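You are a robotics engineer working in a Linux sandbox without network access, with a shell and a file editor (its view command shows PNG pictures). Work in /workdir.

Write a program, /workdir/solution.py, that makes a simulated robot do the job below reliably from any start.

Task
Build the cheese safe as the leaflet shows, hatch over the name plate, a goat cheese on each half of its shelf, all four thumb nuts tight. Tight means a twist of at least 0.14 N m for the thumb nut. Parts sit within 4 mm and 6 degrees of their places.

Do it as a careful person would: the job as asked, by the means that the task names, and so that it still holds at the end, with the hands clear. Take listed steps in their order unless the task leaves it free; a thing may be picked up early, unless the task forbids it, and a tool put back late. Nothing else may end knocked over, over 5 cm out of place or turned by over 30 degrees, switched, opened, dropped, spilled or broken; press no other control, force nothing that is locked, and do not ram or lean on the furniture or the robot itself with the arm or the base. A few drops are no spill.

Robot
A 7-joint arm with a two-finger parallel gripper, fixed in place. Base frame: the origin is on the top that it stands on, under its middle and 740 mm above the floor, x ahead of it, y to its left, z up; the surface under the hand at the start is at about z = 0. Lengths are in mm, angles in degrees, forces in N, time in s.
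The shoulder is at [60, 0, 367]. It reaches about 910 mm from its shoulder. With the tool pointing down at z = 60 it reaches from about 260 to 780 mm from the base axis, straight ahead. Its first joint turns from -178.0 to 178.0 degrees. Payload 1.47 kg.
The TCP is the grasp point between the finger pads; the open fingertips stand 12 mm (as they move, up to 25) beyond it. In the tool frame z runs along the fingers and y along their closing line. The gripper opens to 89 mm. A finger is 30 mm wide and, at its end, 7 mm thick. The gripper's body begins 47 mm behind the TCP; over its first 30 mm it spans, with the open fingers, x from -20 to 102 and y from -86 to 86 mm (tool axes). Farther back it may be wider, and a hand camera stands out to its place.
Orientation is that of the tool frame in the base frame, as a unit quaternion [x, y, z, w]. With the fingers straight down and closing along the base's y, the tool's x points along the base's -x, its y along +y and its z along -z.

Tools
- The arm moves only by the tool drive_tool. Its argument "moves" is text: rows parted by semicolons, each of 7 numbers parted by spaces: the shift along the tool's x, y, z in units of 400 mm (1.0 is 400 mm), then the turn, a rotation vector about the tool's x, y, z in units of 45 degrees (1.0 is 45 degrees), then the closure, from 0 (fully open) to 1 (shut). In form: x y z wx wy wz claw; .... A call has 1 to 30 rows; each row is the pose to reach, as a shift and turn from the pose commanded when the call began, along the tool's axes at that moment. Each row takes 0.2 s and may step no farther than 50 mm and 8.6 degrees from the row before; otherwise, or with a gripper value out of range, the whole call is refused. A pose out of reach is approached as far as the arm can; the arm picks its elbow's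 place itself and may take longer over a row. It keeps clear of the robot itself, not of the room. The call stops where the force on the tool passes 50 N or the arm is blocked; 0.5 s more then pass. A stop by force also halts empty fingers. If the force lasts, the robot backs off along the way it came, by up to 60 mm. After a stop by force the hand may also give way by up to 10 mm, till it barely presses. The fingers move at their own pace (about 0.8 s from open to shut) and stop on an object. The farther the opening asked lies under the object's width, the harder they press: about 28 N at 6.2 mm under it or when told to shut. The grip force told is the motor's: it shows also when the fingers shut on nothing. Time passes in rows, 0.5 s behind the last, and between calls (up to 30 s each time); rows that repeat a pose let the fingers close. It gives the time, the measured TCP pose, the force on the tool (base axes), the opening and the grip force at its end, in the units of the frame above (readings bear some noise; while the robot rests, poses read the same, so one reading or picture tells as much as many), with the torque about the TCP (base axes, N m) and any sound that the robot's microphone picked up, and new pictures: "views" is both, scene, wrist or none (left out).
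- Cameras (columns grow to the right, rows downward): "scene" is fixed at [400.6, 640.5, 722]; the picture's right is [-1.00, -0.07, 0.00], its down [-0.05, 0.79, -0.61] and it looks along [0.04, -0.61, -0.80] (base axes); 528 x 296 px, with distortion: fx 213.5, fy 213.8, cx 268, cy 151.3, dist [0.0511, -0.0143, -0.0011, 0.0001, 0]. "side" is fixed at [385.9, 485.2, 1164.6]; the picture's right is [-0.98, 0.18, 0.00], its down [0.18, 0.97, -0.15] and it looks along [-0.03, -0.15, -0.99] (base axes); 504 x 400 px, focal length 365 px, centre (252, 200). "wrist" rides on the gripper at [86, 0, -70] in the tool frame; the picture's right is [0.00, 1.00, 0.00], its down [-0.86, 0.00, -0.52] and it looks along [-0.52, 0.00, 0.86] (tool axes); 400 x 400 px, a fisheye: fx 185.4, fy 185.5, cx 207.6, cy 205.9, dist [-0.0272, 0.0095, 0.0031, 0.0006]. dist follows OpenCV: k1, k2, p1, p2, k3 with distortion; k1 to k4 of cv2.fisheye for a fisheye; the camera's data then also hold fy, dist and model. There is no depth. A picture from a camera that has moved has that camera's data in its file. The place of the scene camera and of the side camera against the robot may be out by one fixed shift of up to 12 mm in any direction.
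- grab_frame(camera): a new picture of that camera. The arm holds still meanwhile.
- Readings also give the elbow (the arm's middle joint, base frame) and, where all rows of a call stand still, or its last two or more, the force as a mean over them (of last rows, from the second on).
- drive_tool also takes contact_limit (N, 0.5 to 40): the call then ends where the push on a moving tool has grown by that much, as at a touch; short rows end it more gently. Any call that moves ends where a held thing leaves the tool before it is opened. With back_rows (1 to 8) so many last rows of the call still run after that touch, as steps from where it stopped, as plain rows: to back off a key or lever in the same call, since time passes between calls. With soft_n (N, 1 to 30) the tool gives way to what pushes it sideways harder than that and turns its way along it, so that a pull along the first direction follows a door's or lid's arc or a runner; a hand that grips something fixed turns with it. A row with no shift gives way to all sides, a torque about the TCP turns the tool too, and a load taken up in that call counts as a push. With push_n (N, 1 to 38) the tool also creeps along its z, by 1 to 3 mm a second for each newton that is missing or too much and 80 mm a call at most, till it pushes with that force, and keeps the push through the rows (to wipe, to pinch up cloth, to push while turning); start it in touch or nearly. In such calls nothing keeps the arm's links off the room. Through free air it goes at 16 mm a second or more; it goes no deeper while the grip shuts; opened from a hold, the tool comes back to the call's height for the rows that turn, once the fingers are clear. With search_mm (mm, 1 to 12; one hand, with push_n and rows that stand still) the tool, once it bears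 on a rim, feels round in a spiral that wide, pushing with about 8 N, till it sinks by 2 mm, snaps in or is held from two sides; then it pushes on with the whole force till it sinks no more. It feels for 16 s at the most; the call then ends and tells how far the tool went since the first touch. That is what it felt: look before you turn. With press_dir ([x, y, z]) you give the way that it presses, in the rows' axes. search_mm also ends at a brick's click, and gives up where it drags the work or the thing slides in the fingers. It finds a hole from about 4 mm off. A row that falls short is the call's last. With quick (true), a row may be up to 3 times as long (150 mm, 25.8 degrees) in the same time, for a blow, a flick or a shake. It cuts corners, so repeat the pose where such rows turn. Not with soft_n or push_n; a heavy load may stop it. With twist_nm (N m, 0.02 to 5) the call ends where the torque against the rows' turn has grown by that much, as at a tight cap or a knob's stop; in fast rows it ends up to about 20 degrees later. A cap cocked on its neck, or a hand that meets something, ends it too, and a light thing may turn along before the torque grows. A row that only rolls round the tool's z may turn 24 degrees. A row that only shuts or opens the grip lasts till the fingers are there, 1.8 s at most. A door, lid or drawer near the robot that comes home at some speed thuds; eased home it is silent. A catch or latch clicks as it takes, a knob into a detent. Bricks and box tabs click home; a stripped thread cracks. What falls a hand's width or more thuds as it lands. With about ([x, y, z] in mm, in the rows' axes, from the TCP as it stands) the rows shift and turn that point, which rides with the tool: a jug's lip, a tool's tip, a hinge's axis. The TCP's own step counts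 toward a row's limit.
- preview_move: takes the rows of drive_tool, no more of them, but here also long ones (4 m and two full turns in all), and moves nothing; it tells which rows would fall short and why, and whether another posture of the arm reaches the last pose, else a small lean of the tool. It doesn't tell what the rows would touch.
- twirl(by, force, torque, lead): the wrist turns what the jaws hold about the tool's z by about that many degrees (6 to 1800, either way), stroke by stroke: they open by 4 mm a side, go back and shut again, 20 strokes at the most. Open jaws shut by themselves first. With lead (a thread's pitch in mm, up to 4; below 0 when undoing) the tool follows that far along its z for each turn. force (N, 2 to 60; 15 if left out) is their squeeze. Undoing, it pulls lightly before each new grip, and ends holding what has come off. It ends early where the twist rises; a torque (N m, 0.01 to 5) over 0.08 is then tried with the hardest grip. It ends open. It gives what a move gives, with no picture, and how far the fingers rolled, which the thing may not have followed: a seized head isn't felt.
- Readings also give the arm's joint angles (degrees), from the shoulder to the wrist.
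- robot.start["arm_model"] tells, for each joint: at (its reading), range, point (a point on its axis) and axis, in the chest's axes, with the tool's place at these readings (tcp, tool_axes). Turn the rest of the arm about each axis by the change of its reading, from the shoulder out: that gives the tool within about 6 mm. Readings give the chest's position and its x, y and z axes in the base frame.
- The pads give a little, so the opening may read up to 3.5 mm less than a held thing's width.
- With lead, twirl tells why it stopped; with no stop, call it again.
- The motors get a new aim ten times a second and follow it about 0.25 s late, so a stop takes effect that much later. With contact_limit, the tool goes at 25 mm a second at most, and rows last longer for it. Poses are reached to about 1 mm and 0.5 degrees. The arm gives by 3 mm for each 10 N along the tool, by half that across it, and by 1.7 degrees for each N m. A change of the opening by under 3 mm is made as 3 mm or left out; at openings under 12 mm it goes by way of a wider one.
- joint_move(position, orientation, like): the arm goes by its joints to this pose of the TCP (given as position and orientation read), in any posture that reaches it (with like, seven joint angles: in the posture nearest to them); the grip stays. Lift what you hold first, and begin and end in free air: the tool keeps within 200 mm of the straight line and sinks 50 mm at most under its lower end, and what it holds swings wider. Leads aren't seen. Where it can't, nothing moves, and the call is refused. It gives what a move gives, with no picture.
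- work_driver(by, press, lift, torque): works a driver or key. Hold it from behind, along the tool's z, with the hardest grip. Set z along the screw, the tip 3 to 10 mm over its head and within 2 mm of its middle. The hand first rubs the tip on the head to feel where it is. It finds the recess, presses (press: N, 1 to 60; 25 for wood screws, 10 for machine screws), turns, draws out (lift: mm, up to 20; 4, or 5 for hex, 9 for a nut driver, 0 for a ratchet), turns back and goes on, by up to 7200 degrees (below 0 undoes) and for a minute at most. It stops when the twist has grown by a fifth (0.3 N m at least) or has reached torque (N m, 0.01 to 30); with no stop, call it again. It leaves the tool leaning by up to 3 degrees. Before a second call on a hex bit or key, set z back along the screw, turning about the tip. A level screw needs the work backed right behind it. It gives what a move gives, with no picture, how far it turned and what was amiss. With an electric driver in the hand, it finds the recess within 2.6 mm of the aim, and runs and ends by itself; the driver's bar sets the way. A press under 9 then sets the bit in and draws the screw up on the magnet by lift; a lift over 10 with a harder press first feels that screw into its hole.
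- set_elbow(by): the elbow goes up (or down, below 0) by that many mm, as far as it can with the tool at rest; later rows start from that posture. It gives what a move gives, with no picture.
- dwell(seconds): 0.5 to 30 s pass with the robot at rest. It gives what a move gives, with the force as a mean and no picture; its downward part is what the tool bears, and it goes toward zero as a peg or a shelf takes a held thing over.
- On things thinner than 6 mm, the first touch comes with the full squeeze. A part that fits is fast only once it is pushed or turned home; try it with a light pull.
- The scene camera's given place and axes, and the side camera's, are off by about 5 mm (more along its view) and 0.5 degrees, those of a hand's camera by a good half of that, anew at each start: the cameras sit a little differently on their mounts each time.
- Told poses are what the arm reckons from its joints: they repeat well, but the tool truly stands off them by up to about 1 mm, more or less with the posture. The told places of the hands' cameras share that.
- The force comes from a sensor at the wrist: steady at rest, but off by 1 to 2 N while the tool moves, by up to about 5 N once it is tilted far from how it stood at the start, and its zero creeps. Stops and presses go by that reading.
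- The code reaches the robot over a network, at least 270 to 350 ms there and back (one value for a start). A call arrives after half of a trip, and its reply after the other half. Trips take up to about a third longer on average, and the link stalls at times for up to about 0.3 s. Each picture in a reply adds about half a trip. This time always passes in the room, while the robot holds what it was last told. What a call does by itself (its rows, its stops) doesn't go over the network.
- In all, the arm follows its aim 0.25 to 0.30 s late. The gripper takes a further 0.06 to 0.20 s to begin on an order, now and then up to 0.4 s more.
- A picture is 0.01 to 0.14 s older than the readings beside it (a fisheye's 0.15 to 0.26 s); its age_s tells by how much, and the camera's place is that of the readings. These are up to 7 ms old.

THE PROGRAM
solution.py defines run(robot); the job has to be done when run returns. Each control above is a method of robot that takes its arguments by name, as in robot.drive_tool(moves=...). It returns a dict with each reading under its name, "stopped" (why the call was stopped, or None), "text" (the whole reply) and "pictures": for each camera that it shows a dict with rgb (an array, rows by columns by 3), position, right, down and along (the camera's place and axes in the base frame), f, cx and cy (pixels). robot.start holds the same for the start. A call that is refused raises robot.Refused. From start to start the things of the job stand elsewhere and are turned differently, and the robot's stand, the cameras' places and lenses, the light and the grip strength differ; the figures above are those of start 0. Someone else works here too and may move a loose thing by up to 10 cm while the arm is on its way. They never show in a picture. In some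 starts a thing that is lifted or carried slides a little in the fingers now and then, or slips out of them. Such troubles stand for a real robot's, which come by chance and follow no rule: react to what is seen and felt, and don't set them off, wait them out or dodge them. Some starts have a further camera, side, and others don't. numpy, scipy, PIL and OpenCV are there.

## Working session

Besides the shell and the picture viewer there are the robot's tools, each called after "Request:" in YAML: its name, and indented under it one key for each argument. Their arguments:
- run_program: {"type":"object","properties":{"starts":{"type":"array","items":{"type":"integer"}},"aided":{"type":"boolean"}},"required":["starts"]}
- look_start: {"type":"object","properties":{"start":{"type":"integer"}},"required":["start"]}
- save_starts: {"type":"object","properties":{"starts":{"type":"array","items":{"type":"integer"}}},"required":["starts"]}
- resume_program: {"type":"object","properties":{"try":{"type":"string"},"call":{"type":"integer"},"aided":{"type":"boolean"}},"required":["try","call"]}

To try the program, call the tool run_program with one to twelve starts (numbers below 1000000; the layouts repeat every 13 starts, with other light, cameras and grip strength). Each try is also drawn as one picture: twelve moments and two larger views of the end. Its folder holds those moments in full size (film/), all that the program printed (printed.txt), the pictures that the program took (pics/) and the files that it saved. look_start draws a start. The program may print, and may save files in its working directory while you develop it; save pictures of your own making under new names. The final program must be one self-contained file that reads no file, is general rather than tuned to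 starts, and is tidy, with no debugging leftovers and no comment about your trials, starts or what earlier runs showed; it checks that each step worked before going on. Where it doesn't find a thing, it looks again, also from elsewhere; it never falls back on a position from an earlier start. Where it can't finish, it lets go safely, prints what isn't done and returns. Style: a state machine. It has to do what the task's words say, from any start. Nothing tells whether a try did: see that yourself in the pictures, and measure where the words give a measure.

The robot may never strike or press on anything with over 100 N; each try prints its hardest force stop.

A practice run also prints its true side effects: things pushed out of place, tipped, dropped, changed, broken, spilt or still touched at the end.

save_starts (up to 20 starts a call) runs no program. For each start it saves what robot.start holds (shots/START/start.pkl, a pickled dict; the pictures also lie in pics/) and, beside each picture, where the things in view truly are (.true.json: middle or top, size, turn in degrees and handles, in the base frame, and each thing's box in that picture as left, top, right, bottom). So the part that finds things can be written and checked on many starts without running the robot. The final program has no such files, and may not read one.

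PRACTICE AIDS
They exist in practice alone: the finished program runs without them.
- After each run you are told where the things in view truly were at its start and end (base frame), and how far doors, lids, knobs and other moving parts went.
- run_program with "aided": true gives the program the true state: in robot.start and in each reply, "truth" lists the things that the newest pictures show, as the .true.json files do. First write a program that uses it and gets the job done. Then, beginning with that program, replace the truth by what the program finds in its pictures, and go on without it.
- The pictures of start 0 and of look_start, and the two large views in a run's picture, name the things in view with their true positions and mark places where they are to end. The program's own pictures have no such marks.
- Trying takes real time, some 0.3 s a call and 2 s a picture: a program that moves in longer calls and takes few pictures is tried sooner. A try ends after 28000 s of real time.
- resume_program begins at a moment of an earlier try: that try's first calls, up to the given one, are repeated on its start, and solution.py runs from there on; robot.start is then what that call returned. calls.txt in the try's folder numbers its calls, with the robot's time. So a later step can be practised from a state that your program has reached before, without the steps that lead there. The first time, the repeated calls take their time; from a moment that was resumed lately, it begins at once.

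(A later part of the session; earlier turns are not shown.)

Request:
run_program:
  starts: [78,92,80,82,83,84,85,86,87,88,89,90]
  aided: true

```text
start 78: the program ran to its end; ended at 2671 s after 1652 calls; force stops 0; side effects: none; picture: runs/030_start78/film.png
truly, at the start (base frame, mm): slate base middle [360.0, 185.0, 92.0], turned 180.0 degrees; grooved post middle [346.0, 392.0, 73.0], turned -169.0 degrees; grooved post middle [209.0, 74.0, 73.0], turned 161.0 degrees; grooved post middle [-153.0, 259.0, 73.0], turned -137.0 degrees; grooved post middle [212.0, -10.0, 73.0], turned 5.0 degrees; short screen middle [170.0, 370.0, 39.0], turned -92.0 degrees; short screen middle [130.0, 371.0, 39.0], turned -92.0 degrees; short screen middle [90.0, 372.0, 39.0], turned -92.0 degrees; short screen middle [51.0, 374.0, 39.0], turned -92.0 degrees; long screen middle [11.0, 375.0, 39.0], turned -92.0 degrees; long screen middle [-29.0, 376.0, 39.0], turned -92.0 degrees; sliding hatch middle [-69.0, 377.0, 93.0], turned -92.0 degrees; divided shelf middle [785.0, 423.0, 17.0], turned -23.0 degrees; goat cheese middle [468.0, 357.0, 15.0], turned 100.0 degrees; goat cheese middle [441.0, 471.0, 19.0], turned -164.0 degrees; notched roof middle [612.0, 185.0, 22.0], turned -174.0 degrees
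truly, at the end (base frame, mm): slate base middle [360.0, 185.0, 92.0], turned 180.0 degrees; grooved post middle [270.0, 247.0, 93.0], turned -89.0 degrees; grooved post middle [451.0, 122.0, 93.0], turned 90.0 degrees; grooved post middle [450.0, 247.0, 93.0], turned 180.0 degrees; grooved post middle [270.0, 122.0, 93.0], turned 0.0 degrees; short screen middle [450.0, 184.0, 58.0], turned -90.0 degrees; short screen middle [270.0, 184.0, 58.0], turned -90.0 degrees; short screen middle [90.0, 372.0, 39.0], turned -92.0 degrees; short screen middle [51.0, 374.0, 39.0], turned -92.0 degrees; long screen middle [360.0, 122.0, 58.0], turned -180.0 degrees; long screen middle [-29.0, 376.0, 39.0], turned -92.0 degrees; sliding hatch middle [-69.0, 377.0, 93.0], turned -92.0 degrees; divided shelf middle [361.0, 181.0, 108.0], turned -180.0 degrees; goat cheese middle [405.0, 185.0, 114.0], turned 18.0 degrees; goat cheese middle [441.0, 471.0, 19.0], turned -164.0 degrees; notched roof middle [612.0, 185.0, 22.0], turned -174.0 degrees
grasp: the cheese is not where it was
grasp: the cheese is not where it was
grasp: the cheese is not where it was
no part of this step can be taken
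RETIRE call 1651 t 2667 cpu 242
not done: right cheese, upper back screen, upper left screen, upper right screen, roof, front left nut, front 
 489 MB

start 92: the program ran to its end; ended at 2882 s after 1823 calls; force stops 0; side effects: none; picture: runs/030_start92/film.png
truly, at the start (base frame, mm): slate base middle [292.0, -54.0, 92.0], turned 48.0 degrees; grooved post middle [240.0, 55.0, 15.0], turned -43.0 degrees; grooved post middle [-84.0, 315.0, 15.0], turned -175.0 degrees; grooved post middle [42.0, 298.0, 15.0], turned 106.0 degrees; grooved post middle [207.0, 431.0, 73.0], turned -83.0 degrees; short screen middle [394.0, 190.0, 39.0], turned -135.0 degrees; short screen middle [366.0, 218.0, 39.0], turned -135.0 degrees; short screen middle [338.0, 246.0, 39.0], turned -135.0 degrees; short screen middle [310.0, 275.0, 39.0], turned -135.0 degrees; long screen middle [282.0, 303.0, 39.0], turned -135.0 degrees; long screen middle [254.0, 332.0, 39.0], turned -135.0 degrees; sliding hatch middle [225.0, 360.0, 93.0], turned -135.0 degrees; divided shelf middle [747.0, -123.0, 17.0], turned 137.0 degrees; goat cheese middle [564.0, 7.0, 20.0], turned 104.0 degrees; goat cheese middle [499.0, 125.0, 19.0], turned -22.0 degrees; notched roof middle [568.0, -188.0, 22.0], turned 135.0 degrees
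truly, at the end (base frame, mm): slate base middle [292.0, -54.0, 92.0], turned 48.0 degrees; grooved post middle [398.0, -29.0, 93.0], turned 137.0 degrees; grooved post middle [185.0, -79.0, 93.0], turned -43.0 degrees; grooved post middle [277.0, -163.0, 93.0], turned 48.0 degrees; grooved post middle [307.0, 54.0, 93.0], turned -132.0 degrees; short screen middle [353.0, 13.0, 58.0], turned 138.0 degrees; short screen middle [80.0, 460.0, 33.0], turned 0.0 degrees; short screen middle [-59.0, 360.0, 33.0], turned 0.0 degrees; short screen middle [139.0, -320.0, 33.0], turned 0.0 degrees; long screen middle [246.0, -13.0, 58.0], turned -132.0 degrees; long screen middle [254.0, 332.0, 39.0], turned -135.0 degrees; sliding hatch middle [225.0, 360.0, 93.0], turned -135.0 degrees; divided shelf middle [747.0, -123.0, 17.0], turned 137.0 degrees; goat cheese middle [564.0, 7.0, 20.0], turned 104.0 degrees; goat cheese middle [499.0, 125.0, 19.0], turned -22.0 degrees; notched roof middle [568.0, -188.0, 22.0], turned 135.0 degrees
no part of this step can be taken
no part of this step can be taken
no part of this step can be taken
no part of this step can be taken
RETIRE call 1822 t 2867 cpu 218
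not done: lower left screen, shelf, left cheese, right cheese, upper back screen, upper left screen, upper rig
 487 MB

start 80: the program ran to its end; ended at 3813 s after 2120 calls; force stops 0; side effects: none; picture: runs/030_start80/film.png
truly, at the start (base frame, mm): slate base middle [428.0, -19.0, 92.0], turned 135.0 degrees; grooved post middle [523.0, 100.0, 73.0], turned -20.0 degrees; grooved post middle [529.0, 237.0, 73.0], turned 19.0 degrees; grooved post middle [508.0, 308.0, 73.0], turned -36.0 degrees; grooved post middle [246.0, 483.0, 73.0], turned 3.0 degrees; short screen middle [410.0, 226.0, 39.0], turned -135.0 degrees; short screen middle [382.0, 255.0, 39.0], turned -135.0 degrees; short screen middle [353.0, 283.0, 39.0], turned -135.0 degrees; short screen middle [325.0, 311.0, 39.0], turned -135.0 degrees; long screen middle [297.0, 339.0, 39.0], turned -135.0 degrees; long screen middle [269.0, 368.0, 39.0], turned -135.0 degrees; sliding hatch middle [240.0, 396.0, 93.0], turned -135.0 degrees; divided shelf middle [797.0, -116.0, 17.0], turned 134.0 degrees; goat cheese middle [665.0, -50.0, 15.0], turned 51.0 degrees; goat cheese middle [737.0, 50.0, 21.0], turned -15.0 degrees; notched roof middle [613.0, -244.0, 22.0], turned 161.0 degrees
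truly, at the end (base frame, mm): slate base middle [428.0, -19.0, 92.0], turned 135.0 degrees; grooved post middle [448.0, -127.0, 93.0], turned 45.0 degrees; grooved post middle [536.0, -39.0, 93.0], turned 135.0 degrees; grooved post middle [321.0, 0.0, 92.0], turned -43.0 degrees; grooved post middle [409.0, 88.0, 93.0], turned -135.0 degrees; short screen middle [492.0, -83.0, 58.0], turned 45.0 degrees; short screen middle [365.0, 44.0, 58.0], turned -135.0 degrees; short screen middle [493.0, -83.0, 131.0], turned -135.0 degrees; short screen middle [365.0, 45.0, 131.0], turned 45.0 degrees; long screen middle [385.0, -64.0, 58.0], turned 135.0 degrees; long screen middle [386.0, -63.0, 131.0], turned 135.0 degrees; sliding hatch middle [473.0, 24.0, 112.0], turned -45.0 degrees; divided shelf middle [426.0, -23.0, 107.0], turned 135.0 degrees; goat cheese middle [397.0, 13.0, 113.0], turned -25.0 degrees; goat cheese middle [461.0, -52.0, 113.0], turned -60.0 degrees; notched roof middle [429.0, -20.0, 187.0], turned 135.0 degrees
grasp: the nut is not where it was
RETIRE call 2119 t 3811 cpu 189
the cheese safe is built
 287 MB

start 82: the program ran to its end; ended at 3858 s after 2210 calls; force stops 0; side effects: safe knob on the floor; picture: runs/030_start82/film.png
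truly, at the start (base frame, mm): slate base middle [458.0, 196.0, 92.0], turned 173.0 degrees; grooved post middle [-84.0, 254.0, 73.0], turned 89.0 degrees; grooved post middle [366.0, 51.0, 73.0], turned -147.0 degrees; grooved post middle [272.0, 78.0, 73.0], turned -159.0 degrees; grooved post middle [179.0, 77.0, 73.0], turned -80.0 degrees; short screen middle [278.0, 339.0, 39.0], turned -97.0 degrees; short screen middle [238.0, 344.0, 39.0], turned -97.0 degrees; short screen middle [198.0, 349.0, 39.0], turned -97.0 degrees; short screen middle [159.0, 354.0, 39.0], turned -97.0 degrees; long screen middle [119.0, 360.0, 39.0], turned -97.0 degrees; long screen middle [79.0, 365.0, 39.0], turned -97.0 degrees; sliding hatch middle [40.0, 370.0, 93.0], turned -97.0 degrees; divided shelf middle [801.0, 373.0, 17.0], turned -174.0 degrees; goat cheese middle [656.0, 464.0, 19.0], turned -3.0 degrees; goat cheese middle [402.0, 395.0, 15.0], turned 126.0 degrees; notched roof middle [708.0, 202.0, 22.0], turned -178.0 degrees
truly, at the end (base frame, mm): slate base middle [458.0, 196.0, 92.0], turned 173.0 degrees; grooved post middle [361.0, 145.0, 93.0], turned -8.0 degrees; grooved post middle [540.0, 125.0, 93.0], turned 85.0 degrees; grooved post middle [554.0, 248.0, 92.0], turned 173.0 degrees; grooved post middle [375.0, 268.0, 92.0], turned -97.0 degrees; short screen middle [547.0, 186.0, 58.0], turned 84.0 degrees; short screen middle [368.0, 207.0, 58.0], turned -96.0 degrees; short screen middle [547.0, 187.0, 131.0], turned -97.0 degrees; short screen middle [368.0, 207.0, 131.0], turned 83.0 degrees; long screen middle [451.0, 135.0, 58.0], turned 174.0 degrees; long screen middle [450.0, 134.0, 131.0], turned 173.0 degrees; sliding hatch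 middle [40.0, 370.0, 93.0], turned -97.0 degrees; divided shelf middle [457.0, 192.0, 107.0], turned 174.0 degrees; goat cheese middle [499.0, 193.0, 113.0], turned -102.0 degrees; goat cheese middle [414.0, 202.0, 113.0], turned 60.0 degrees; notched roof middle [458.0, 197.0, 187.0], turned 174.0 degrees
grasp: stopped in row 1: the held thing left the tool; the commanded pose is now the measured one
grasp: stopped in row 4: the held thing left the tool; the commanded pose is now the measured one
carry: the held thing left the tool; the commanded pose is now the measured one
the nut is lost from sight
RETIRE call 2209 t 3854 cpu 391
not done: back right nut, back left nut, hatch
 522 MB

start 83: the program ran to its end; ended at 3946 s after 2175 calls; force stops 0; side effects: none; picture: runs/030_start83/film.png
truly, at the start (base frame, mm): slate base middle [235.0, -310.0, 92.0], turned 90.0 degrees; grooved post middle [218.0, 144.0, 15.0], turned 95.0 degrees; grooved post middle [93.0, -188.0, 73.0], turned -114.0 degrees; grooved post middle [189.0, -6.0, 73.0], turned -2.0 degrees; grooved post middle [245.0, 66.0, 79.0], turned -90.0 degrees; short screen middle [395.0, -118.0, 39.0], turned -177.0 degrees; short screen middle [393.0, -78.0, 39.0], turned -177.0 degrees; short screen middle [390.0, -38.0, 39.0], turned -176.0 degrees; short screen middle [388.0, 2.0, 39.0], turned -176.0 degrees; long screen middle [385.0, 41.0, 39.0], turned -176.0 degrees; long screen middle [383.0, 81.0, 39.0], turned -176.0 degrees; sliding hatch middle [381.0, 121.0, 93.0], turned -176.0 degrees; divided shelf middle [447.0, -629.0, 17.0], turned 82.0 degrees; goat cheese middle [491.0, -431.0, 23.0], turned 12.0 degrees; goat cheese middle [491.0,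 -334.0, 23.0], turned 34.0 degrees; notched roof middle [265.0, -605.0, 22.0], turned 93.0 degrees
truly, at the end (base frame, mm): slate base middle [235.0, -310.0, 92.0], turned 90.0 degrees; grooved post middle [297.0, -401.0, 93.0], turned 90.0 degrees; grooved post middle [172.0, -401.0, 92.0], turned 0.0 degrees; grooved post middle [173.0, -220.0, 92.0], turned -90.0 degrees; grooved post middle [297.0, -220.0, 93.0], turned 178.0 degrees; short screen middle [235.0, -400.0, 58.0], turned 0.0 degrees; short screen middle [235.0, -220.0, 58.0], turned 0.0 degrees; short screen middle [236.0, -401.0, 131.0], turned 180.0 degrees; short screen middle [235.0, -220.0, 131.0], turned -180.0 degrees; long screen middle [173.0, -311.0, 58.0], turned 90.0 degrees; long screen middle [173.0, -311.0, 131.0], turned -90.0 degrees; sliding hatch middle [297.0, -311.0, 112.0], turned -90.0 degrees; divided shelf middle [229.0, -311.0, 107.0], turned 90.0 degrees; goat cheese middle [235.0, -265.0, 113.0], turned -77.0 degrees; goat cheese middle [236.0, -355.0, 113.0], turned -22.0 degrees; notched roof middle [235.0, -311.0, 187.0], turned 90.0 degrees
insert: stopped in row 5: the force on the tool changed by as much as was asked; the commanded pose now lies o
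insert: stopped in row 3: the force on the tool changed by as much as was asked; the commanded pose now lies o
RETIRE call 2174 t 3944 cpu 214
the cheese safe is built
 283 MB

start 84: the program ran to its end; ended at 4112 s after 2161 calls; force stops 0; side effects: none; picture: runs/030_start84/film.png
truly, at the start (base frame, mm): slate base middle [458.0, 1.0, 92.0], turned 140.0 degrees; grooved post middle [296.0, 140.0, 79.0], turned -49.0 degrees; grooved post middle [232.0, 67.0, 15.0], turned 73.0 degrees; grooved post middle [222.0, 225.0, 37.0], turned -139.0 degrees; grooved post middle [116.0, 367.0, 73.0], turned -153.0 degrees; short screen middle [442.0, 246.0, 39.0], turned -130.0 degrees; short screen middle [411.0, 272.0, 39.0], turned -130.0 degrees; short screen middle [381.0, 298.0, 39.0], turned -130.0 degrees; short screen middle [350.0, 324.0, 39.0], turned -130.0 degrees; long screen middle [319.0, 350.0, 39.0], turned -130.0 degrees; long screen middle [290.0, 376.0, 39.0], turned -130.0 degrees; sliding hatch middle [259.0, 401.0, 93.0], turned -130.0 degrees; divided shelf middle [801.0, -123.0, 17.0], turned 135.0 degrees; goat cheese middle [727.0, 4.0, 22.0], turned 14.0 degrees; goat cheese middle [688.0, 103.0, 20.0], turned 149.0 degrees; notched roof middle [632.0, -198.0, 22.0], turned 136.0 degrees
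truly, at the end (base frame, mm): slate base middle [457.0, 1.0, 92.0], turned 140.0 degrees; grooved post middle [566.0, -10.0, 93.0], turned 140.0 degrees; grooved post middle [486.0, -105.0, 93.0], turned 48.0 degrees; grooved post middle [349.0, 12.0, 93.0], turned -40.0 degrees; grooved post middle [429.0, 106.0, 93.0], turned -130.0 degrees; short screen middle [527.0, -58.0, 58.0], turned 50.0 degrees; short screen middle [390.0, 59.0, 58.0], turned -130.0 degrees; short screen middle [527.0, -57.0, 131.0], turned -130.0 degrees; short screen middle [389.0, 59.0, 131.0], turned 50.0 degrees; long screen middle [418.0, -46.0, 58.0], turned 140.0 degrees; long screen middle [417.0, -46.0, 131.0], turned 140.0 degrees; sliding hatch middle [498.0, 48.0, 112.0], turned 140.0 degrees; divided shelf middle [455.0, -3.0, 107.0], turned 140.0 degrees; goat cheese middle [422.0, 31.0, 113.0], turned -147.0 degrees; goat cheese middle [493.0, -28.0, 113.0], turned -130.0 degrees; notched roof middle [457.0, 1.0, 187.0], turned 140.0 degrees
grasp: the nut is not where it was
RETIRE call 2160 t 4110 cpu 185
the cheese safe is built
 273 MB

start 85: the program ran to its end; ended at 2588 s after 941 calls; force stops 0; side effects: none; picture: runs/030_start85/film.png
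truly, at the start (base frame, mm): slate base middle [442.0, -46.0, 92.0], turned 134.0 degrees; grooved post middle [242.0, 100.0, 29.0], turned 45.0 degrees; grooved post middle [278.0, 13.0, 73.0], turned 115.0 degrees; grooved post middle [179.0, 354.0, 15.0], turned -17.0 degrees; grooved post middle [100.0, 296.0, 73.0], turned 136.0 degrees; short screen middle [446.0, 191.0, 39.0], turned -135.0 degrees; short screen middle [417.0, 220.0, 39.0], turned -135.0 degrees; short screen middle [389.0, 248.0, 39.0], turned -135.0 degrees; short screen middle [361.0, 276.0, 39.0], turned -135.0 degrees; long screen middle [333.0, 305.0, 39.0], turned -135.0 degrees; long screen middle [304.0, 333.0, 39.0], turned -135.0 degrees; sliding hatch middle [276.0, 362.0, 93.0], turned -135.0 degrees; divided shelf middle [835.0, -167.0, 17.0], turned 137.0 degrees; goat cheese middle [608.0, -4.0, 15.0], turned 60.0 degrees; goat cheese middle [715.0, 73.0, 21.0], turned 76.0 degrees; notched roof middle [664.0, -282.0, 22.0], turned 145.0 degrees
truly, at the end (base frame, mm): slate base middle [442.0, -46.0, 92.0], turned 134.0 degrees; grooved post middle [176.0, 90.0, 15.0], turned -90.0 degrees; grooved post middle [550.0, -67.0, 93.0], turned 135.0 degrees; grooved post middle [461.0, -154.0, 93.0], turned 44.0 degrees; grooved post middle [424.0, 62.0, 93.0], turned -136.0 degrees; short screen middle [446.0, 191.0, 39.0], turned -135.0 degrees; short screen middle [417.0, 220.0, 39.0], turned -135.0 degrees; short screen middle [389.0, 248.0, 39.0], turned -135.0 degrees; short screen middle [361.0, 276.0, 39.0], turned -135.0 degrees; long screen middle [333.0, 305.0, 39.0], turned -135.0 degrees; long screen middle [304.0, 333.0, 39.0], turned -135.0 degrees;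 sliding hatch middle [276.0, 362.0, 93.0], turned -135.0 degrees; divided shelf middle [835.0, -167.0, 17.0], turned 137.0 degrees; goat cheese middle [608.0, -4.0, 15.0], turned 60.0 degrees; goat cheese middle [715.0, 73.0, 21.0], turned 76.0 degrees; notched roof middle [664.0, -282.0, 22.0], turned 145.0 degrees
locate: the arm could not swing the post to its place
locate: the arm could not swing the post to its place
no part of this step can be taken
no part of this step can be taken
RETIRE call 940 t 2556 cpu 1152
not done: back right post, lower back screen, lower left screen, lower right screen, shelf, left cheese, right
 471 MB

start 86: the program ran to its end; ended at 4109 s after 2094 calls; force stops 0; side effects: none; picture: runs/030_start86/film.png
truly, at the start (base frame, mm): slate base middle [364.0, -111.0, 92.0], turned 53.0 degrees; grooved post middle [197.0, 408.0, 73.0], turned 126.0 degrees; grooved post middle [438.0, 49.0, 73.0], turned -132.0 degrees; grooved post middle [507.0, -23.0, 73.0], turned 134.0 degrees; grooved post middle [138.0, 336.0, 73.0], turned 28.0 degrees; short screen middle [445.0, 191.0, 39.0], turned -135.0 degrees; short screen middle [417.0, 219.0, 39.0], turned -135.0 degrees; short screen middle [389.0, 248.0, 39.0], turned -135.0 degrees; short screen middle [361.0, 276.0, 39.0], turned -135.0 degrees; long screen middle [332.0, 304.0, 39.0], turned -135.0 degrees; long screen middle [304.0, 332.0, 39.0], turned -135.0 degrees; sliding hatch middle [276.0, 361.0, 93.0], turned -135.0 degrees; divided shelf middle [849.0, -172.0, 17.0], turned 136.0 degrees; goat cheese middle [634.0, 161.0, 15.0], turned 55.0 degrees; goat cheese middle [698.0, -74.0, 15.0], turned -118.0 degrees; notched roof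 middle [629.0, -196.0, 22.0], turned 137.0 degrees
truly, at the end (base frame, mm): slate base middle [364.0, -111.0, 92.0], turned 53.0 degrees; grooved post middle [260.0, -146.0, 93.0], turned -37.0 degrees; grooved post middle [359.0, -221.0, 93.0], turned 53.0 degrees; grooved post middle [468.0, -77.0, 93.0], turned 144.0 degrees; grooved post middle [369.0, -2.0, 93.0], turned -127.0 degrees; short screen middle [419.0, -40.0, 58.0], turned 143.0 degrees; short screen middle [310.0, -183.0, 58.0], turned 143.0 degrees; short screen middle [419.0, -40.0, 131.0], turned -37.0 degrees; short screen middle [310.0, -184.0, 131.0], turned 143.0 degrees; long screen middle [315.0, -74.0, 58.0], turned -127.0 degrees; long screen middle [314.0, -74.0, 131.0], turned -127.0 degrees; sliding hatch middle [415.0, -149.0, 112.0], turned 53.0 degrees; divided shelf middle [361.0, -109.0, 107.0], turned 53.0 degrees; goat cheese middle [336.0, -150.0, 113.0], turned 107.0 degrees; goat cheese middle [393.0, -76.0, 113.0], turned -124.0 degrees; notched roof middle [365.0, -112.0, 187.0], turned 53.0 degrees
RETIRE call 2093 t 4107 cpu 223
the cheese safe is built
 281 MB

start 87: the program ran to its end; ended at 5856 s after 3071 calls; force stops 1, the hardest at 50 N; side effects: safe knob is still touched; picture: runs/030_start87/film.png
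truly, at the start (base frame, mm): slate base middle [285.0, -360.0, 92.0], turned 90.0 degrees; grooved post middle [116.0, -267.0, 73.0], turned 100.0 degrees; grooved post middle [285.0, 109.0, 73.0], turned 98.0 degrees; grooved post middle [88.0, -200.0, 73.0], turned 150.0 degrees; grooved post middle [287.0, 31.0, 79.0], turned -90.0 degrees; short screen middle [430.0, -208.0, 39.0], turned -180.0 degrees; short screen middle [430.0, -168.0, 39.0], turned -180.0 degrees; short screen middle [430.0, -128.0, 39.0], turned -180.0 degrees; short screen middle [430.0, -88.0, 39.0], turned -180.0 degrees; long screen middle [430.0, -48.0, 39.0], turned -180.0 degrees; long screen middle [430.0, -8.0, 39.0], turned -180.0 degrees; sliding hatch middle [429.0, 32.0, 93.0], turned -180.0 degrees; divided shelf middle [493.0, -708.0, 17.0], turned 108.0 degrees; goat cheese middle [535.0, -479.0, 23.0], turned -122.0 degrees; goat cheese middle [521.0, -354.0, 15.0], turned 5.0 degrees; notched roof middle [310.0, -630.0, 22.0], turned 90.0 degrees
truly, at the end (base frame, mm): slate base middle [285.0, -360.0, 92.0], turned 90.0 degrees; grooved post middle [348.0, -450.0, 93.0], turned 90.0 degrees; grooved post middle [224.0, -271.0, 93.0], turned -90.0 degrees; grooved post middle [348.0, -270.0, 93.0], turned -179.0 degrees; grooved post middle [224.0, -451.0, 93.0], turned 0.0 degrees; short screen middle [287.0, -450.0, 58.0], turned 0.0 degrees; short screen middle [286.0, -271.0, 58.0], turned -180.0 degrees; short screen middle [287.0, -451.0, 131.0], turned -180.0 degrees; short screen middle [286.0, -270.0, 131.0], turned 0.0 degrees; long screen middle [223.0, -361.0, 58.0], turned 90.0 degrees; long screen middle [224.0, -360.0, 131.0], turned 90.0 degrees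; sliding hatch middle [429.0, 32.0, 93.0], turned -180.0 degrees; divided shelf middle [282.0, -361.0, 107.0], turned 90.0 degrees; goat cheese middle [285.0, -404.0, 113.0], turned 178.0 degrees; goat cheese middle [286.0, -316.0, 113.0], turned -23.0 degrees; notched roof middle [286.0, -359.0, 187.0], turned 90.0 degrees
thread: the thread does not take the nut
thread: the thread does not take the nut
thread: the thread does not take the nut
thread: the thread does not take the nut
thread: stopped in row 11: the force on the tool passed its limit at 50 N (the readings are from after the sto
RECOVER call 3071 t 5856 cpu 202
 319 MB

start 88: the program ran to its end; ended at 4550 s after 2365 calls; force stops 0; side effects: none; picture: runs/030_start88/film.png
truly, at the start (base frame, mm): slate base middle [430.0, 63.0, 92.0], turned 88.0 degrees; grooved post middle [348.0, 360.0, 73.0], turned -160.0 degrees; grooved post middle [489.0, 273.0, 73.0], turned 135.0 degrees; grooved post middle [426.0, 234.0, 73.0], turned -20.0 degrees; grooved post middle [340.0, 292.0, 73.0], turned -55.0 degrees; short screen middle [265.0, 337.0, 39.0], turned -90.0 degrees; short screen middle [225.0, 336.0, 39.0], turned -90.0 degrees; short screen middle [185.0, 336.0, 39.0], turned -90.0 degrees; short screen middle [145.0, 336.0, 39.0], turned -90.0 degrees; long screen middle [105.0, 335.0, 39.0], turned -90.0 degrees; long screen middle [65.0, 335.0, 39.0], turned -90.0 degrees; sliding hatch middle [25.0, 335.0, 93.0], turned -90.0 degrees; divided shelf middle [799.0, 397.0, 17.0], turned -175.0 degrees; goat cheese middle [414.0, 388.0, 15.0], turned 72.0 degrees; goat cheese middle [566.0, 326.0, 15.0], turned 24.0 degrees; notched roof middle [740.0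, 201.0, 22.0], turned 176.0 degrees
truly, at the end (base frame, mm): slate base middle [431.0, 63.0, 92.0], turned 88.0 degrees; grooved post middle [365.0, -25.0, 92.0], turned -2.0 degrees; grooved post middle [372.0, 155.0, 92.0], turned -91.0 degrees; grooved post middle [489.0, -29.0, 92.0], turned 88.0 degrees; grooved post middle [497.0, 150.0, 92.0], turned 178.0 degrees; short screen middle [435.0, 152.0, 58.0], turned 177.0 degrees; short screen middle [428.0, -27.0, 58.0], turned -2.0 degrees; short screen middle [427.0, -27.0, 131.0], turned -2.0 degrees; short screen middle [434.0, 153.0, 131.0], turned -2.0 degrees; long screen middle [369.0, 65.0, 58.0], turned -92.0 degrees; long screen middle [369.0, 66.0, 131.0], turned 88.0 degrees; sliding hatch middle [493.0, 60.0, 112.0], turned 88.0 degrees; divided shelf middle [427.0, 63.0, 107.0], turned 88.0 degrees; goat cheese middle [429.0, 18.0, 113.0], turned -81.0 degrees; goat cheese middle [433.0, 108.0, 113.0], turned -128.0 degrees; notched roof middle [431.0, 62.0, 187.0], turned 88.0 degrees
carry: stopped in row 22: the force on the tool changed by as much as was asked; the commanded pose now lies o
no part of this step can be taken
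insert: the shelf does not go in
grasp: stopped in row 7: the held thing left the tool; the commanded pose is now the measured one
RETIRE call 2364 t 4548 cpu 288
the cheese safe is built
 360 MB

start 89: the program ran to its end; ended at 4714 s after 2449 calls; force stops 0; side effects: none; picture: runs/030_start89/film.png
truly, at the start (base frame, mm): slate base middle [411.0, -66.0, 92.0], turned -133.0 degrees; grooved post middle [138.0, 311.0, 73.0], turned 18.0 degrees; grooved post middle [267.0, 5.0, 73.0], turned 60.0 degrees; grooved post middle [463.0, 353.0, 73.0], turned 89.0 degrees; grooved post middle [157.0, 387.0, 73.0], turned 37.0 degrees; short screen middle [445.0, 191.0, 39.0], turned -135.0 degrees; short screen middle [417.0, 219.0, 39.0], turned -135.0 degrees; short screen middle [389.0, 247.0, 39.0], turned -135.0 degrees; short screen middle [361.0, 276.0, 39.0], turned -135.0 degrees; long screen middle [332.0, 304.0, 39.0], turned -135.0 degrees; long screen middle [304.0, 332.0, 39.0], turned -135.0 degrees; sliding hatch middle [276.0, 361.0, 93.0], turned -135.0 degrees; divided shelf middle [828.0, -207.0, 17.0], turned 141.0 degrees; goat cheese middle [720.0, -60.0, 20.0], turned -20.0 degrees; goat cheese middle [649.0, 7.0, 19.0], turned -124.0 degrees; notched roof middle [654.0, -297.0, 22.0], turned 137.0 degrees
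truly, at the end (base frame, mm): slate base middle [411.0, -65.0, 92.0], turned -133.0 degrees; grooved post middle [429.0, 43.0, 93.0], turned -133.0 degrees; grooved post middle [519.0, -43.0, 92.0], turned 136.0 degrees; grooved post middle [395.0, -174.0, 93.0], turned 46.0 degrees; grooved post middle [304.0, -88.0, 93.0], turned -44.0 degrees; short screen middle [474.0, 0.0, 58.0], turned 137.0 degrees; short screen middle [349.0, -131.0, 58.0], turned 137.0 degrees; short screen middle [474.0, 0.0, 131.0], turned -44.0 degrees; short screen middle [349.0, -130.0, 131.0], turned 137.0 degrees; long screen middle [457.0, -108.0, 58.0], turned -133.0 degrees; long screen middle [457.0, -107.0, 131.0], turned -133.0 degrees; sliding hatch middle [366.0, -22.0, 112.0], turned -134.0 degrees; divided shelf middle [416.0, -69.0, 107.0], turned -133.0 degrees; goat cheese middle [442.0, -33.0, 113.0], turned -31.0 degrees; goat cheese middle [381.0, -98.0, 113.0], turned -37.0 degrees; notched roof middle [412.0, -65.0, 187.0], turned -134.0 degrees
grasp: the cheese is not where it was
insert: the hatch does not go in
insert: the hatch does not go in
RETIRE call 2448 t 4712 cpu 219
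the cheese safe is built
 280 MB

start 90: the program ran to its end; ended at 4278 s after 2272 calls; force stops 0; side effects: none; picture: runs/030_start90/film.png
truly, at the start (base frame, mm): slate base middle [421.0, -18.0, 92.0], turned 135.0 degrees; grooved post middle [555.0, 214.0, 73.0], turned -90.0 degrees; grooved post middle [140.0, 429.0, 73.0], turned 46.0 degrees; grooved post middle [70.0, 321.0, 15.0], turned 0.0 degrees; grooved post middle [18.0, 257.0, 73.0], turned 123.0 degrees; short screen middle [425.0, 237.0, 39.0], turned -138.0 degrees; short screen middle [398.0, 267.0, 39.0], turned -138.0 degrees; short screen middle [371.0, 296.0, 39.0], turned -138.0 degrees; short screen middle [344.0, 326.0, 39.0], turned -138.0 degrees; long screen middle [318.0, 356.0, 39.0], turned -138.0 degrees; long screen middle [291.0, 386.0, 39.0], turned -138.0 degrees; sliding hatch middle [264.0, 415.0, 93.0], turned -138.0 degrees; divided shelf middle [789.0, -130.0, 17.0], turned 136.0 degrees; goat cheese middle [587.0, 18.0, 15.0], turned -1.0 degrees; goat cheese middle [651.0, 130.0, 21.0], turned -61.0 degrees; notched roof middle [632.0, -249.0, 22.0], turned 136.0 degrees
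truly, at the end (base frame, mm): slate base middle [421.0, -18.0, 92.0], turned 135.0 degrees; grooved post middle [529.0, -37.0, 92.0], turned 135.0 degrees; grooved post middle [401.0, 90.0, 93.0], turned -135.0 degrees; grooved post middle [314.0, 2.0, 93.0], turned 45.0 degrees; grooved post middle [441.0, -125.0, 93.0], turned 46.0 degrees; short screen middle [485.0, -81.0, 58.0], turned -135.0 degrees; short screen middle [358.0, 46.0, 58.0], turned -135.0 degrees; short screen middle [485.0, -80.0, 131.0], turned -135.0 degrees; short screen middle [358.0, 46.0, 131.0], turned 45.0 degrees; long screen middle [378.0, -61.0, 58.0], turned 135.0 degrees; long screen middle [378.0, -61.0, 131.0], turned 135.0 degrees; sliding hatch middle [264.0, 416.0, 93.0], turned -138.0 degrees; divided shelf middle [418.0, -21.0, 107.0], turned 135.0 degrees; goat cheese middle [455.0, -50.0, 113.0], turned 131.0 degrees; goat cheese middle [390.0, 15.0, 113.0], turned -77.0 degrees; notched roof middle [421.0, -17.0, 187.0], turned 135.0 degrees
no part of this step can be taken
no part of this step can be taken
no part of this step can be taken
no part of this step can be taken
RETIRE call 2271 t 4273 cpu 271
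not done: back right nut, hatch
 444 MB
```

```bash
cd /workdir
t(){ grep -v '^[A-Z]* call' runs/030_start$1/trace.txt | cut -c1-${3:-150} | tail -$2; }; t 78 75 | head -42
```

```text
  [1206] refind cheese 0.42 (440.6 470.2 18.4) (1.4 2.5)
  [1212] refind cheese 0.75 (440.2 469.8 17.2) (0.4 1.7)
  [1216] refind cheese 0.83 (440.3 470.2 17.9) (0.9 1.2)
  [1216] plan cheese right cheese cost 2.4 (0 -4.41 29.97 -120.95 120.95 12.71) (315 184 99)
  [1221] last look 0.3 (0.9 1.3)
grasp: the cheese is not where it was
  [1228] refind cheese 0.44 (440.5 470.4 17.7) (0.9 0.9)
  [1234] refind cheese 0.75 (440.2 469.9 16.8) (0.3 1)
  [1238] refind cheese 0.82 (440.2 470.2 17.7) (0.9 0.7)
  [1238] plan cheese right cheese cost 2.4 (0 -4.41 29.97 -120.95 120.95 12.71) (315 184 99)
  [1243] last look 0.29 (0.4 2.4)
grasp: the cheese is not where it was
  [1250] refind cheese 0.44 (440.6 470.2 18.4) (0.7 1.3)
  [1256] refind cheese 0.76 (440.3 469.7 16.5) (1.5 1.7)
  [1260] refind cheese 0.83 (440.4 470.1 17.7) (1.4 2.3)
  [1260] plan cheese right cheese cost 2.4 (0 -4.41 29.97 -120.95 120.95 12.71) (315 184 99)
  [1265] last look 0.28 (0.7 0.9)
grasp: the cheese is not where it was
  [1272] refind cheese 0.43 (440.3 470.3 17.5) (0.9 3)
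  [1278] refind cheese 0.75 (440.1 469.8 16.1) (1 3.2)
no part of this step can be taken
  [1337] shun (74.1 24.3 45.1 93.3 -33 75.2 112.6) (16 -102 46 89 93 123 50) False
  [1337] leads cheese ((0.3 (432 464 19)) (0.03 (199 807 19)) (0.09 (-221 -288 19)) (0.03 (107 794 19)) (0.08 (-218 -198 19)))
  [1341] refind cheese 0.45 (440.9 469.4 19.4) (10 1.7)
  [1349] refind cheese 0 (-220.7 -288.3 19) (0 0)
  [1353] refind cheese 0.01 (-216.1 -196.5 19) (2.7 0.3)
  [1363] refind cheese 0 (199.3 806.7 19) (0 0)
  [1368] refind cheese 0.05 (112.5 792.5 18.9) (5.8 1.8)
  [1424] leads cheese ((0.36 (437 467 19)) (0.06 (-293 459 19)) (0.07 (599 517 19)) (0.05 (-293 234 19)) (0.05 (544 529 19)))
  [1429] refind cheese 0.82 (440.6 470 18.1) (3.7 6.5)
  [1433] refind cheese 0.78 (440.2 469.9 16.9) (1.6 4.5)
  [1433] plan cheese right cheese cost 2.4 (0 -4.41 29.97 -120.95 120.95 12.71) (315 184 99)
  [1437] last look 0.27 (0.5 1)
grasp: the cheese is not where it was
  [1444] refind cheese 0.42 (440.6 470.1 18.3) (1.1 0.5)
  [1450] refind cheese 0.75 (440.1 469.9 16.7) (0.5 2.3)
  [1454] refind cheese 0.82 (440.5 470.1 17.8) (1.1 1.7)
  [1454] plan cheese right cheese cost 2.4 (0 -4.41 29.97 -120.95 120.95 12.71) (315 184 99)
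  [1459] last look 0.29 (0.4 0.5)
grasp: the cheese is not where it was
  [1466] refind cheese 0.42 (440.5 470.3 18.3) (1.2 2.2)
  [1472] refind cheese 0.76 (439.9 470 16.7) (0.7 1.9)
```

```bash
cd /workdir; cat src/i_room.py; sed -n '/^def settle/,$p' src/e_find.py
```

```text
# ---------------------------------------------------------------- what stands where

FIXTURES = (BASE, ROOF, SHELF, RACK, TRAY, LEAFLET, BOARD)
SMALL_PARTS = {POST: 4, CHEESE: 2, NUT: 4}
# the least support with which a thing counts as seen from close by
SEEN = {BASE: 0.4, RACK: 0.35, ROOF: 0.4, SHELF: 0.4, POST: 0.5, CHEESE: 0.5, NUT: 0.55, LONG_SCREEN: 0.35, SHORT_SCREEN: 0.35, HATCH: 0.35}


class Room:
    """The things that are known, and leads to small parts that still want a close look."""

    def __init__(self):
        self.things, self.leads, self.maps = [], [], None
        self.covers = []  # the things that hide the table in the maps

    def all(self, shape):
        return [thing for thing in self.things if thing.shape is shape]

    def one(self, shape):
        return next(iter(self.all(shape)), None)

    def besides(self, thing):
        return [other for other in self.things if other is not thing and other.carrier is not thing]

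    def put(self, thing, T):
        """Moves a thing and what it carries."""
        motion = T @ inverse(thing.pose)
        for part in with_riders(thing, self.things):
            part.pose = motion @ part.pose

    def find_fixtures(self, views):
        maps = Maps(views, (200, 0), 860, 4)
        for shape in FIXTURES:
            if not self.one(shape):
                found = [(score + fit(thing, nearest_views(views, thing.middle, 6), self.things, (6, 4, 3, 2)) + maps.paint_score(thing), thing)
                         for score, thing in search(shape, maps, self.things, 6)]
                score, thing = max(found, key=lambda pair: pair[0], default=(0, None))
                note('fixture', shape.name, [round(pair[0], 2) for pair in found], thing and thing.pose[:2, 3])
                if score > 0.7:
                    self.things.append(thing)
                    self.things += [Thing(panel, thing.pose @ rack_seat(x), thing) for x, panel in zip(RACK_SLOTS, RACKED) if shape is RACK]

    def find_leads(self, views):
        """Notes where the small parts that are still missing may be, the likeliest first."""
        middles = np.array([thing.middle[:2] for thing in self.things if thing.shape is not LEAFLET])
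        low, high = middles.min(0), middles.max(0)
        self.maps, self.leads = Maps(views, (low + high) / 2, (high - low).max() / 2 + 280, 2.5), []
        self.covers = [Thing(thing.shape, thing.pose) for thing in self.things if thing.shape in (ROOF, SHELF) and not thing.carrier]
        for shape, count in SMALL_PARTS.items():
            if len(self.all(shape)) < count:
                found = [(self._promise(thing, score, views), thing) for score, thing in search(shape, self.maps, [STAND] + self.things, 10)]
                leads = []
                for _, thing in sorted(found, key=lambda pair: -pair[0]):
                    if len(leads) < count + 3 and not any(collide(thing, lead) for lead in leads):
                        leads.append(thing)
                note('leads', shape.name, [(round(score, 2), thing.middle.round()) for score, thing in found if thing in leads])
                self.leads += leads

    def _promise(self, thing, score, views):
        """How likely a thing is that the maps suggest with that score. Its pose is bettered on the way."""
        if thing.shape is CHEESE:
            return score * (0.2 + self.maps.colour_at('wood', 0, thing.middle + oval(40, 40, 0)).mean())
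        return 0.2 * min(score, 1) + self._best(thing, [thing.pose], nearest_views(views, thing.middle, 5 if thing.shape is POST else 3))

    def next_lead(self):
        """The likeliest place of a missing part where no known thing is."""
        self.leads = [lead for lead in self.leads if len(self.all(lead.shape)) < SMALL_PARTS[lead.shape]
                      and not any(collide(lead, thing) for thing in self.things)]
        return self.leads.pop(0) if self.leads else None

    def _best(self, thing, guesses, views):
        """Moves the thing to the best fit among the guessed poses and their variants. Returns its support."""
        fits = []
        for guess in guesses:
            for T in variants(Thing(thing.shape, guess)):
                self.put(thing, T)
                fits.append((settle(thing, views, self.things), thing.pose))
        score, T = max(fits, key=lambda pair: pair[0])
        self.put(thing, T)
        return score

    def refind(self, thing, views):
        """Measures a thing in close views, where it was or else near by. Returns whether they show it."""
        if thing.carrier:
            seen = self.refind(thing.carrier, views) and fit(thing, views, self.things, (3, 2, 1.5), SEATED, thing.pose) > SEEN[thing.shape]
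        else:
            seen = self._refind_loose(thing, views)
        if seen and thing.shape is POST and upright(thing):
            thing.pose = turned_to_grooves(thing, views, self.besides(thing))
        return seen

    def _refind_loose(self, thing, views):
        known, others = thing.pose, self.besides(thing)
        score = self._best(thing, [known], views)
        if score < SEEN[thing.shape] + 0.2:
            there, was = thing.pose, Thing(thing.shape, known)
            taken = [STAND] + others + [lead for lead in self.leads if not collide(lead, was)]
            guesses = [found.pose for _, found in search(thing.shape, Maps(views, was.middle, 150 + thing.shape.radius, 2.5), taken, 3)
                       if np.linalg.norm(found.middle - was.middle) < 170]
            if thing.shape is BASE:
                guesses = [T if T[:3, 0] @ known[:3, 0] > 0 else T @ turn(Z, 180) for T in guesses]
            elsewhere = self._best(thing, guesses, views) if guesses else 0
            if elsewhere > max(score, SEEN[thing.shape]) + 0.08 * (np.linalg.norm(thing.middle - was.middle) > 15):
                score = elsewhere
            else:
                self.put(thing, there)
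        note('refind', thing.shape.name, round(score, 2), thing.middle.round(1), np.round(apart(known, thing.pose), 1))
        if score < SEEN[thing.shape]:
            self.put(thing, known)
        return score >= SEEN[thing.shape]

    def in_place(self, thing, views):
        """Whether the views show a part where it has been put, measured against what carries it."""
        fit(thing.carrier, views, self.things, (3, 2, 1.5), MEASURED)
        seen, loose = Thing(thing.shape, thing.pose), thing.shape is CHEESE
        score = fit(seen, views, self.besides(thing), (4, 3, 2, 1.5), ((6, 6, 2), (1, 1, 0.01)) if loose else ((2, 2, 3), (1, 1, 2)))
        if thing.shape is POST:
            seen.pose = turned_to_grooves(seen, views, self.besides(thing))
        distance, turning = apart(thing.pose, seen.pose)
        note('placed', thing.shape.name, round(score, 2), vp(inverse(thing.pose) @ seen.pose))
        if loose and score > SEEN[CHEESE]:
            thing.pose = seen.pose
        return score > SEEN[thing.shape] and distance < (12 if loose else 3) and turning < 4

    def _bare(self, points):
        return np.max([self.maps.colour_at('wood', 0, points)] + [cover.distance(points) < 25 for cover in self.covers], 0) > 0.4

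    def has_room(self, thing, T):
        """Whether a thing would stand free on the bare table at that pose."""
        skin = Thing(thing.shape, T).skin
        return (self._bare(skin * (1, 1, 0)).mean() > 0.95
                and all(other.distance(skin).min() > 12 for other in [STAND] + self.besides(thing)))

    def bare_spots(self, radius, thing):
        """Places on the table, within easy reach, where the survey showed nothing and no other thing stands."""
        grid = np.array(list(itertools.product(np.arange(-300.0, 800, 20), np.arange(-700.0, 700, 20), [0])))
        reach = np.linalg.norm(grid[:, :2] - SHOULDER[:2], axis=1)
        grid, reach = grid[(reach > 230) & (reach < 700)], reach[(reach > 230) & (reach < 700)]
        around = grid[:, None] + np.vstack([oval(radius + 25, radius + 25, 0), oval(radius / 2, radius / 2, 0, 6)])
        bare = self._bare(around).all(1)
        room = np.min([other.distance(grid + (0, 0, z)) for other in [STAND] + self.besides(thing) for z in (4, 60)], 0) - radius
        cost = np.abs(reach - 450) / 150 + np.clip(110 - room, 0, None) / 25 + np.linalg.norm(grid - thing.middle, axis=1) / 400
        spots = []
        for i in np.argsort(cost):
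            if bare[i] and room[i] > 12 and len(spots) < 8 and all(np.linalg.norm(grid[i] - spot) > 45 for spot in spots):
                spots.append(grid[i])
        return spots


def rack_seat(x):
    return flat(x, 0, 90, SLOT_FLOOR)


def name_plate_score(base, views, others):
    """How much more like a pale plate the middle of the base's -y side looks than that of its +y side."""
    plate = [(x, -86.5, z) for x in range(-28, 29, 7) for z in (12, 17)]
    slate = [(side * x, -86.5, 14) for side in (1, -1) for x in range(46, 80, 7)]
    scores = []
    for T in (base.pose, base.pose @ turn(Z, 180)):
        points, total, weights = apply(T, plate + slate), 0.0, 0.05
        for view in views:
            ray, pixels = view.eye - points.mean(0), view.project(points)
            on, beside = np.split(view.shows(pixels) & view.open_to(points, others), [len(plate)])
            if unit(ray) @ T[:3, 1] < -0.3 and on.mean() > 0.5 and beside.mean() > 0.3:
                blue = np.split(view.sample(pixels)[:, 2] / view.light, [len(plate)])
                weight = (unit(ray) @ T[:3, 1] * 300 / np.linalg.norm(ray)) ** 2
                total, weights = total + weight * (blue[0][on].mean() - blue[1][beside].mean()), weights + weight
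        scores.append(total / weights)
    note('facing', np.round(scores, 2))
    return scores[0] - scores[1]


def settle(thing, views, others, reaches=(4, 3, 2, 1.5)):
    """Fits a thing that rests on the table or on something low, with the play that this leaves it."""
    shape = thing.shape
    if shape is CHEESE:
        return fit(thing, views, others, reaches, ((20, 20, 4), (10, 10, 0.01)))
    if shape in (POST, NUT) and not upright(thing):
        play = ((15, 15, 4), (2, 5, 20)) if shape is POST else ((15, 15, 0.5), (0.01, 1, 20))
        return fit(thing, views, others, reaches, play, pose(turn(Z, bearing(thing.pose[:3, 2]))[:3, :3], thing.middle))
    return fit(thing, views, others, reaches, ((15, 15, 0.5), (0.1, 0.1, 0.01)) if shape is NUT else ((20, 20, 2), (0.4, 0.4, 20)))


def rested(thing, others):
    """The thing, raised if it is over the cheese board."""
    over = any(other.shape is BOARD and other.distance(thing.middle * (1, 1, 0)) < 0.1 for other in others)
    return Thing(thing.shape, shift(z=BOARD.high[2] - thing.skin[:, 2].min()) @ thing.pose) if over else thing


def collide(thing, other):
    return other.distance(thing.middle) < 0 or thing.gap(other) < -7.5


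def search(shape, maps, others, count):
    """The likeliest things of a kind that the maps show where nothing else is, each with its score."""
    def plausible(thing):
        return ((shape is LEAFLET or math.dist(thing.middle[:2], SHOULDER[:2]) < REACH)
                and (not len(shape.unpainted) or maps.paint_score(thing) > 0.06) and not any(collide(thing, other) for other in others))

    found = []
    for pattern, rest, heights, period, final in SEARCHES.get(shape, ()):
        guesses = ((score, rested(Thing(shape, peak.pose @ final), others)) for score, peak in maps.peaks(pattern, rest, heights, 400, period))
        found += itertools.islice((guess for guess in guesses if plausible(guess[1])), count)
    return sorted(found, key=lambda pair: -pair[0])
```

```bash
cd /workdir; ls -l --time-style=full-iso runs/030_start*/trace.txt | awk '{print $7,$9}' | cut -c1-8,19- | tr '\n' ' '; cat dev/pic.py; python dev/pic.py 030_start78 3 1 1214 1216 1221 1223 1225 1228
```

```text
01:42:07 runs/030_start78/trace.txt 02:37:29 runs/030_start80/trace.txt 02:34:35 runs/030_start82/trace.txt 02:44:19 runs/030_start83/trace.txt 02:49:01 runs/030_start84/trace.txt 01:44:43 runs/030_start85/trace.txt 02:48:03 runs/030_start86/trace.txt 03:56:48 runs/030_start87/trace.txt 03:00:50 runs/030_start88/trace.txt 03:18:01 runs/030_start89/trace.txt 02:47:18 runs/030_start90/trace.txt 01:53:53 runs/030_start92/trace.txt exec(open('/workdir/dev/common.py').read())
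tag=glob.glob('/workdir/runs/%s/tag_*'%sys.argv[1])[0].split('tag_')[1];I=picture_index(tag);C=[min(I,key=lambda k:abs(k-int(c))) for c in sys.argv[4:]]
mont([cv2.imread(I[c])[:,:,::-1] for c in C],'/workdir/v/a.png',int(sys.argv[2]),float(sys.argv[3]),C)
```

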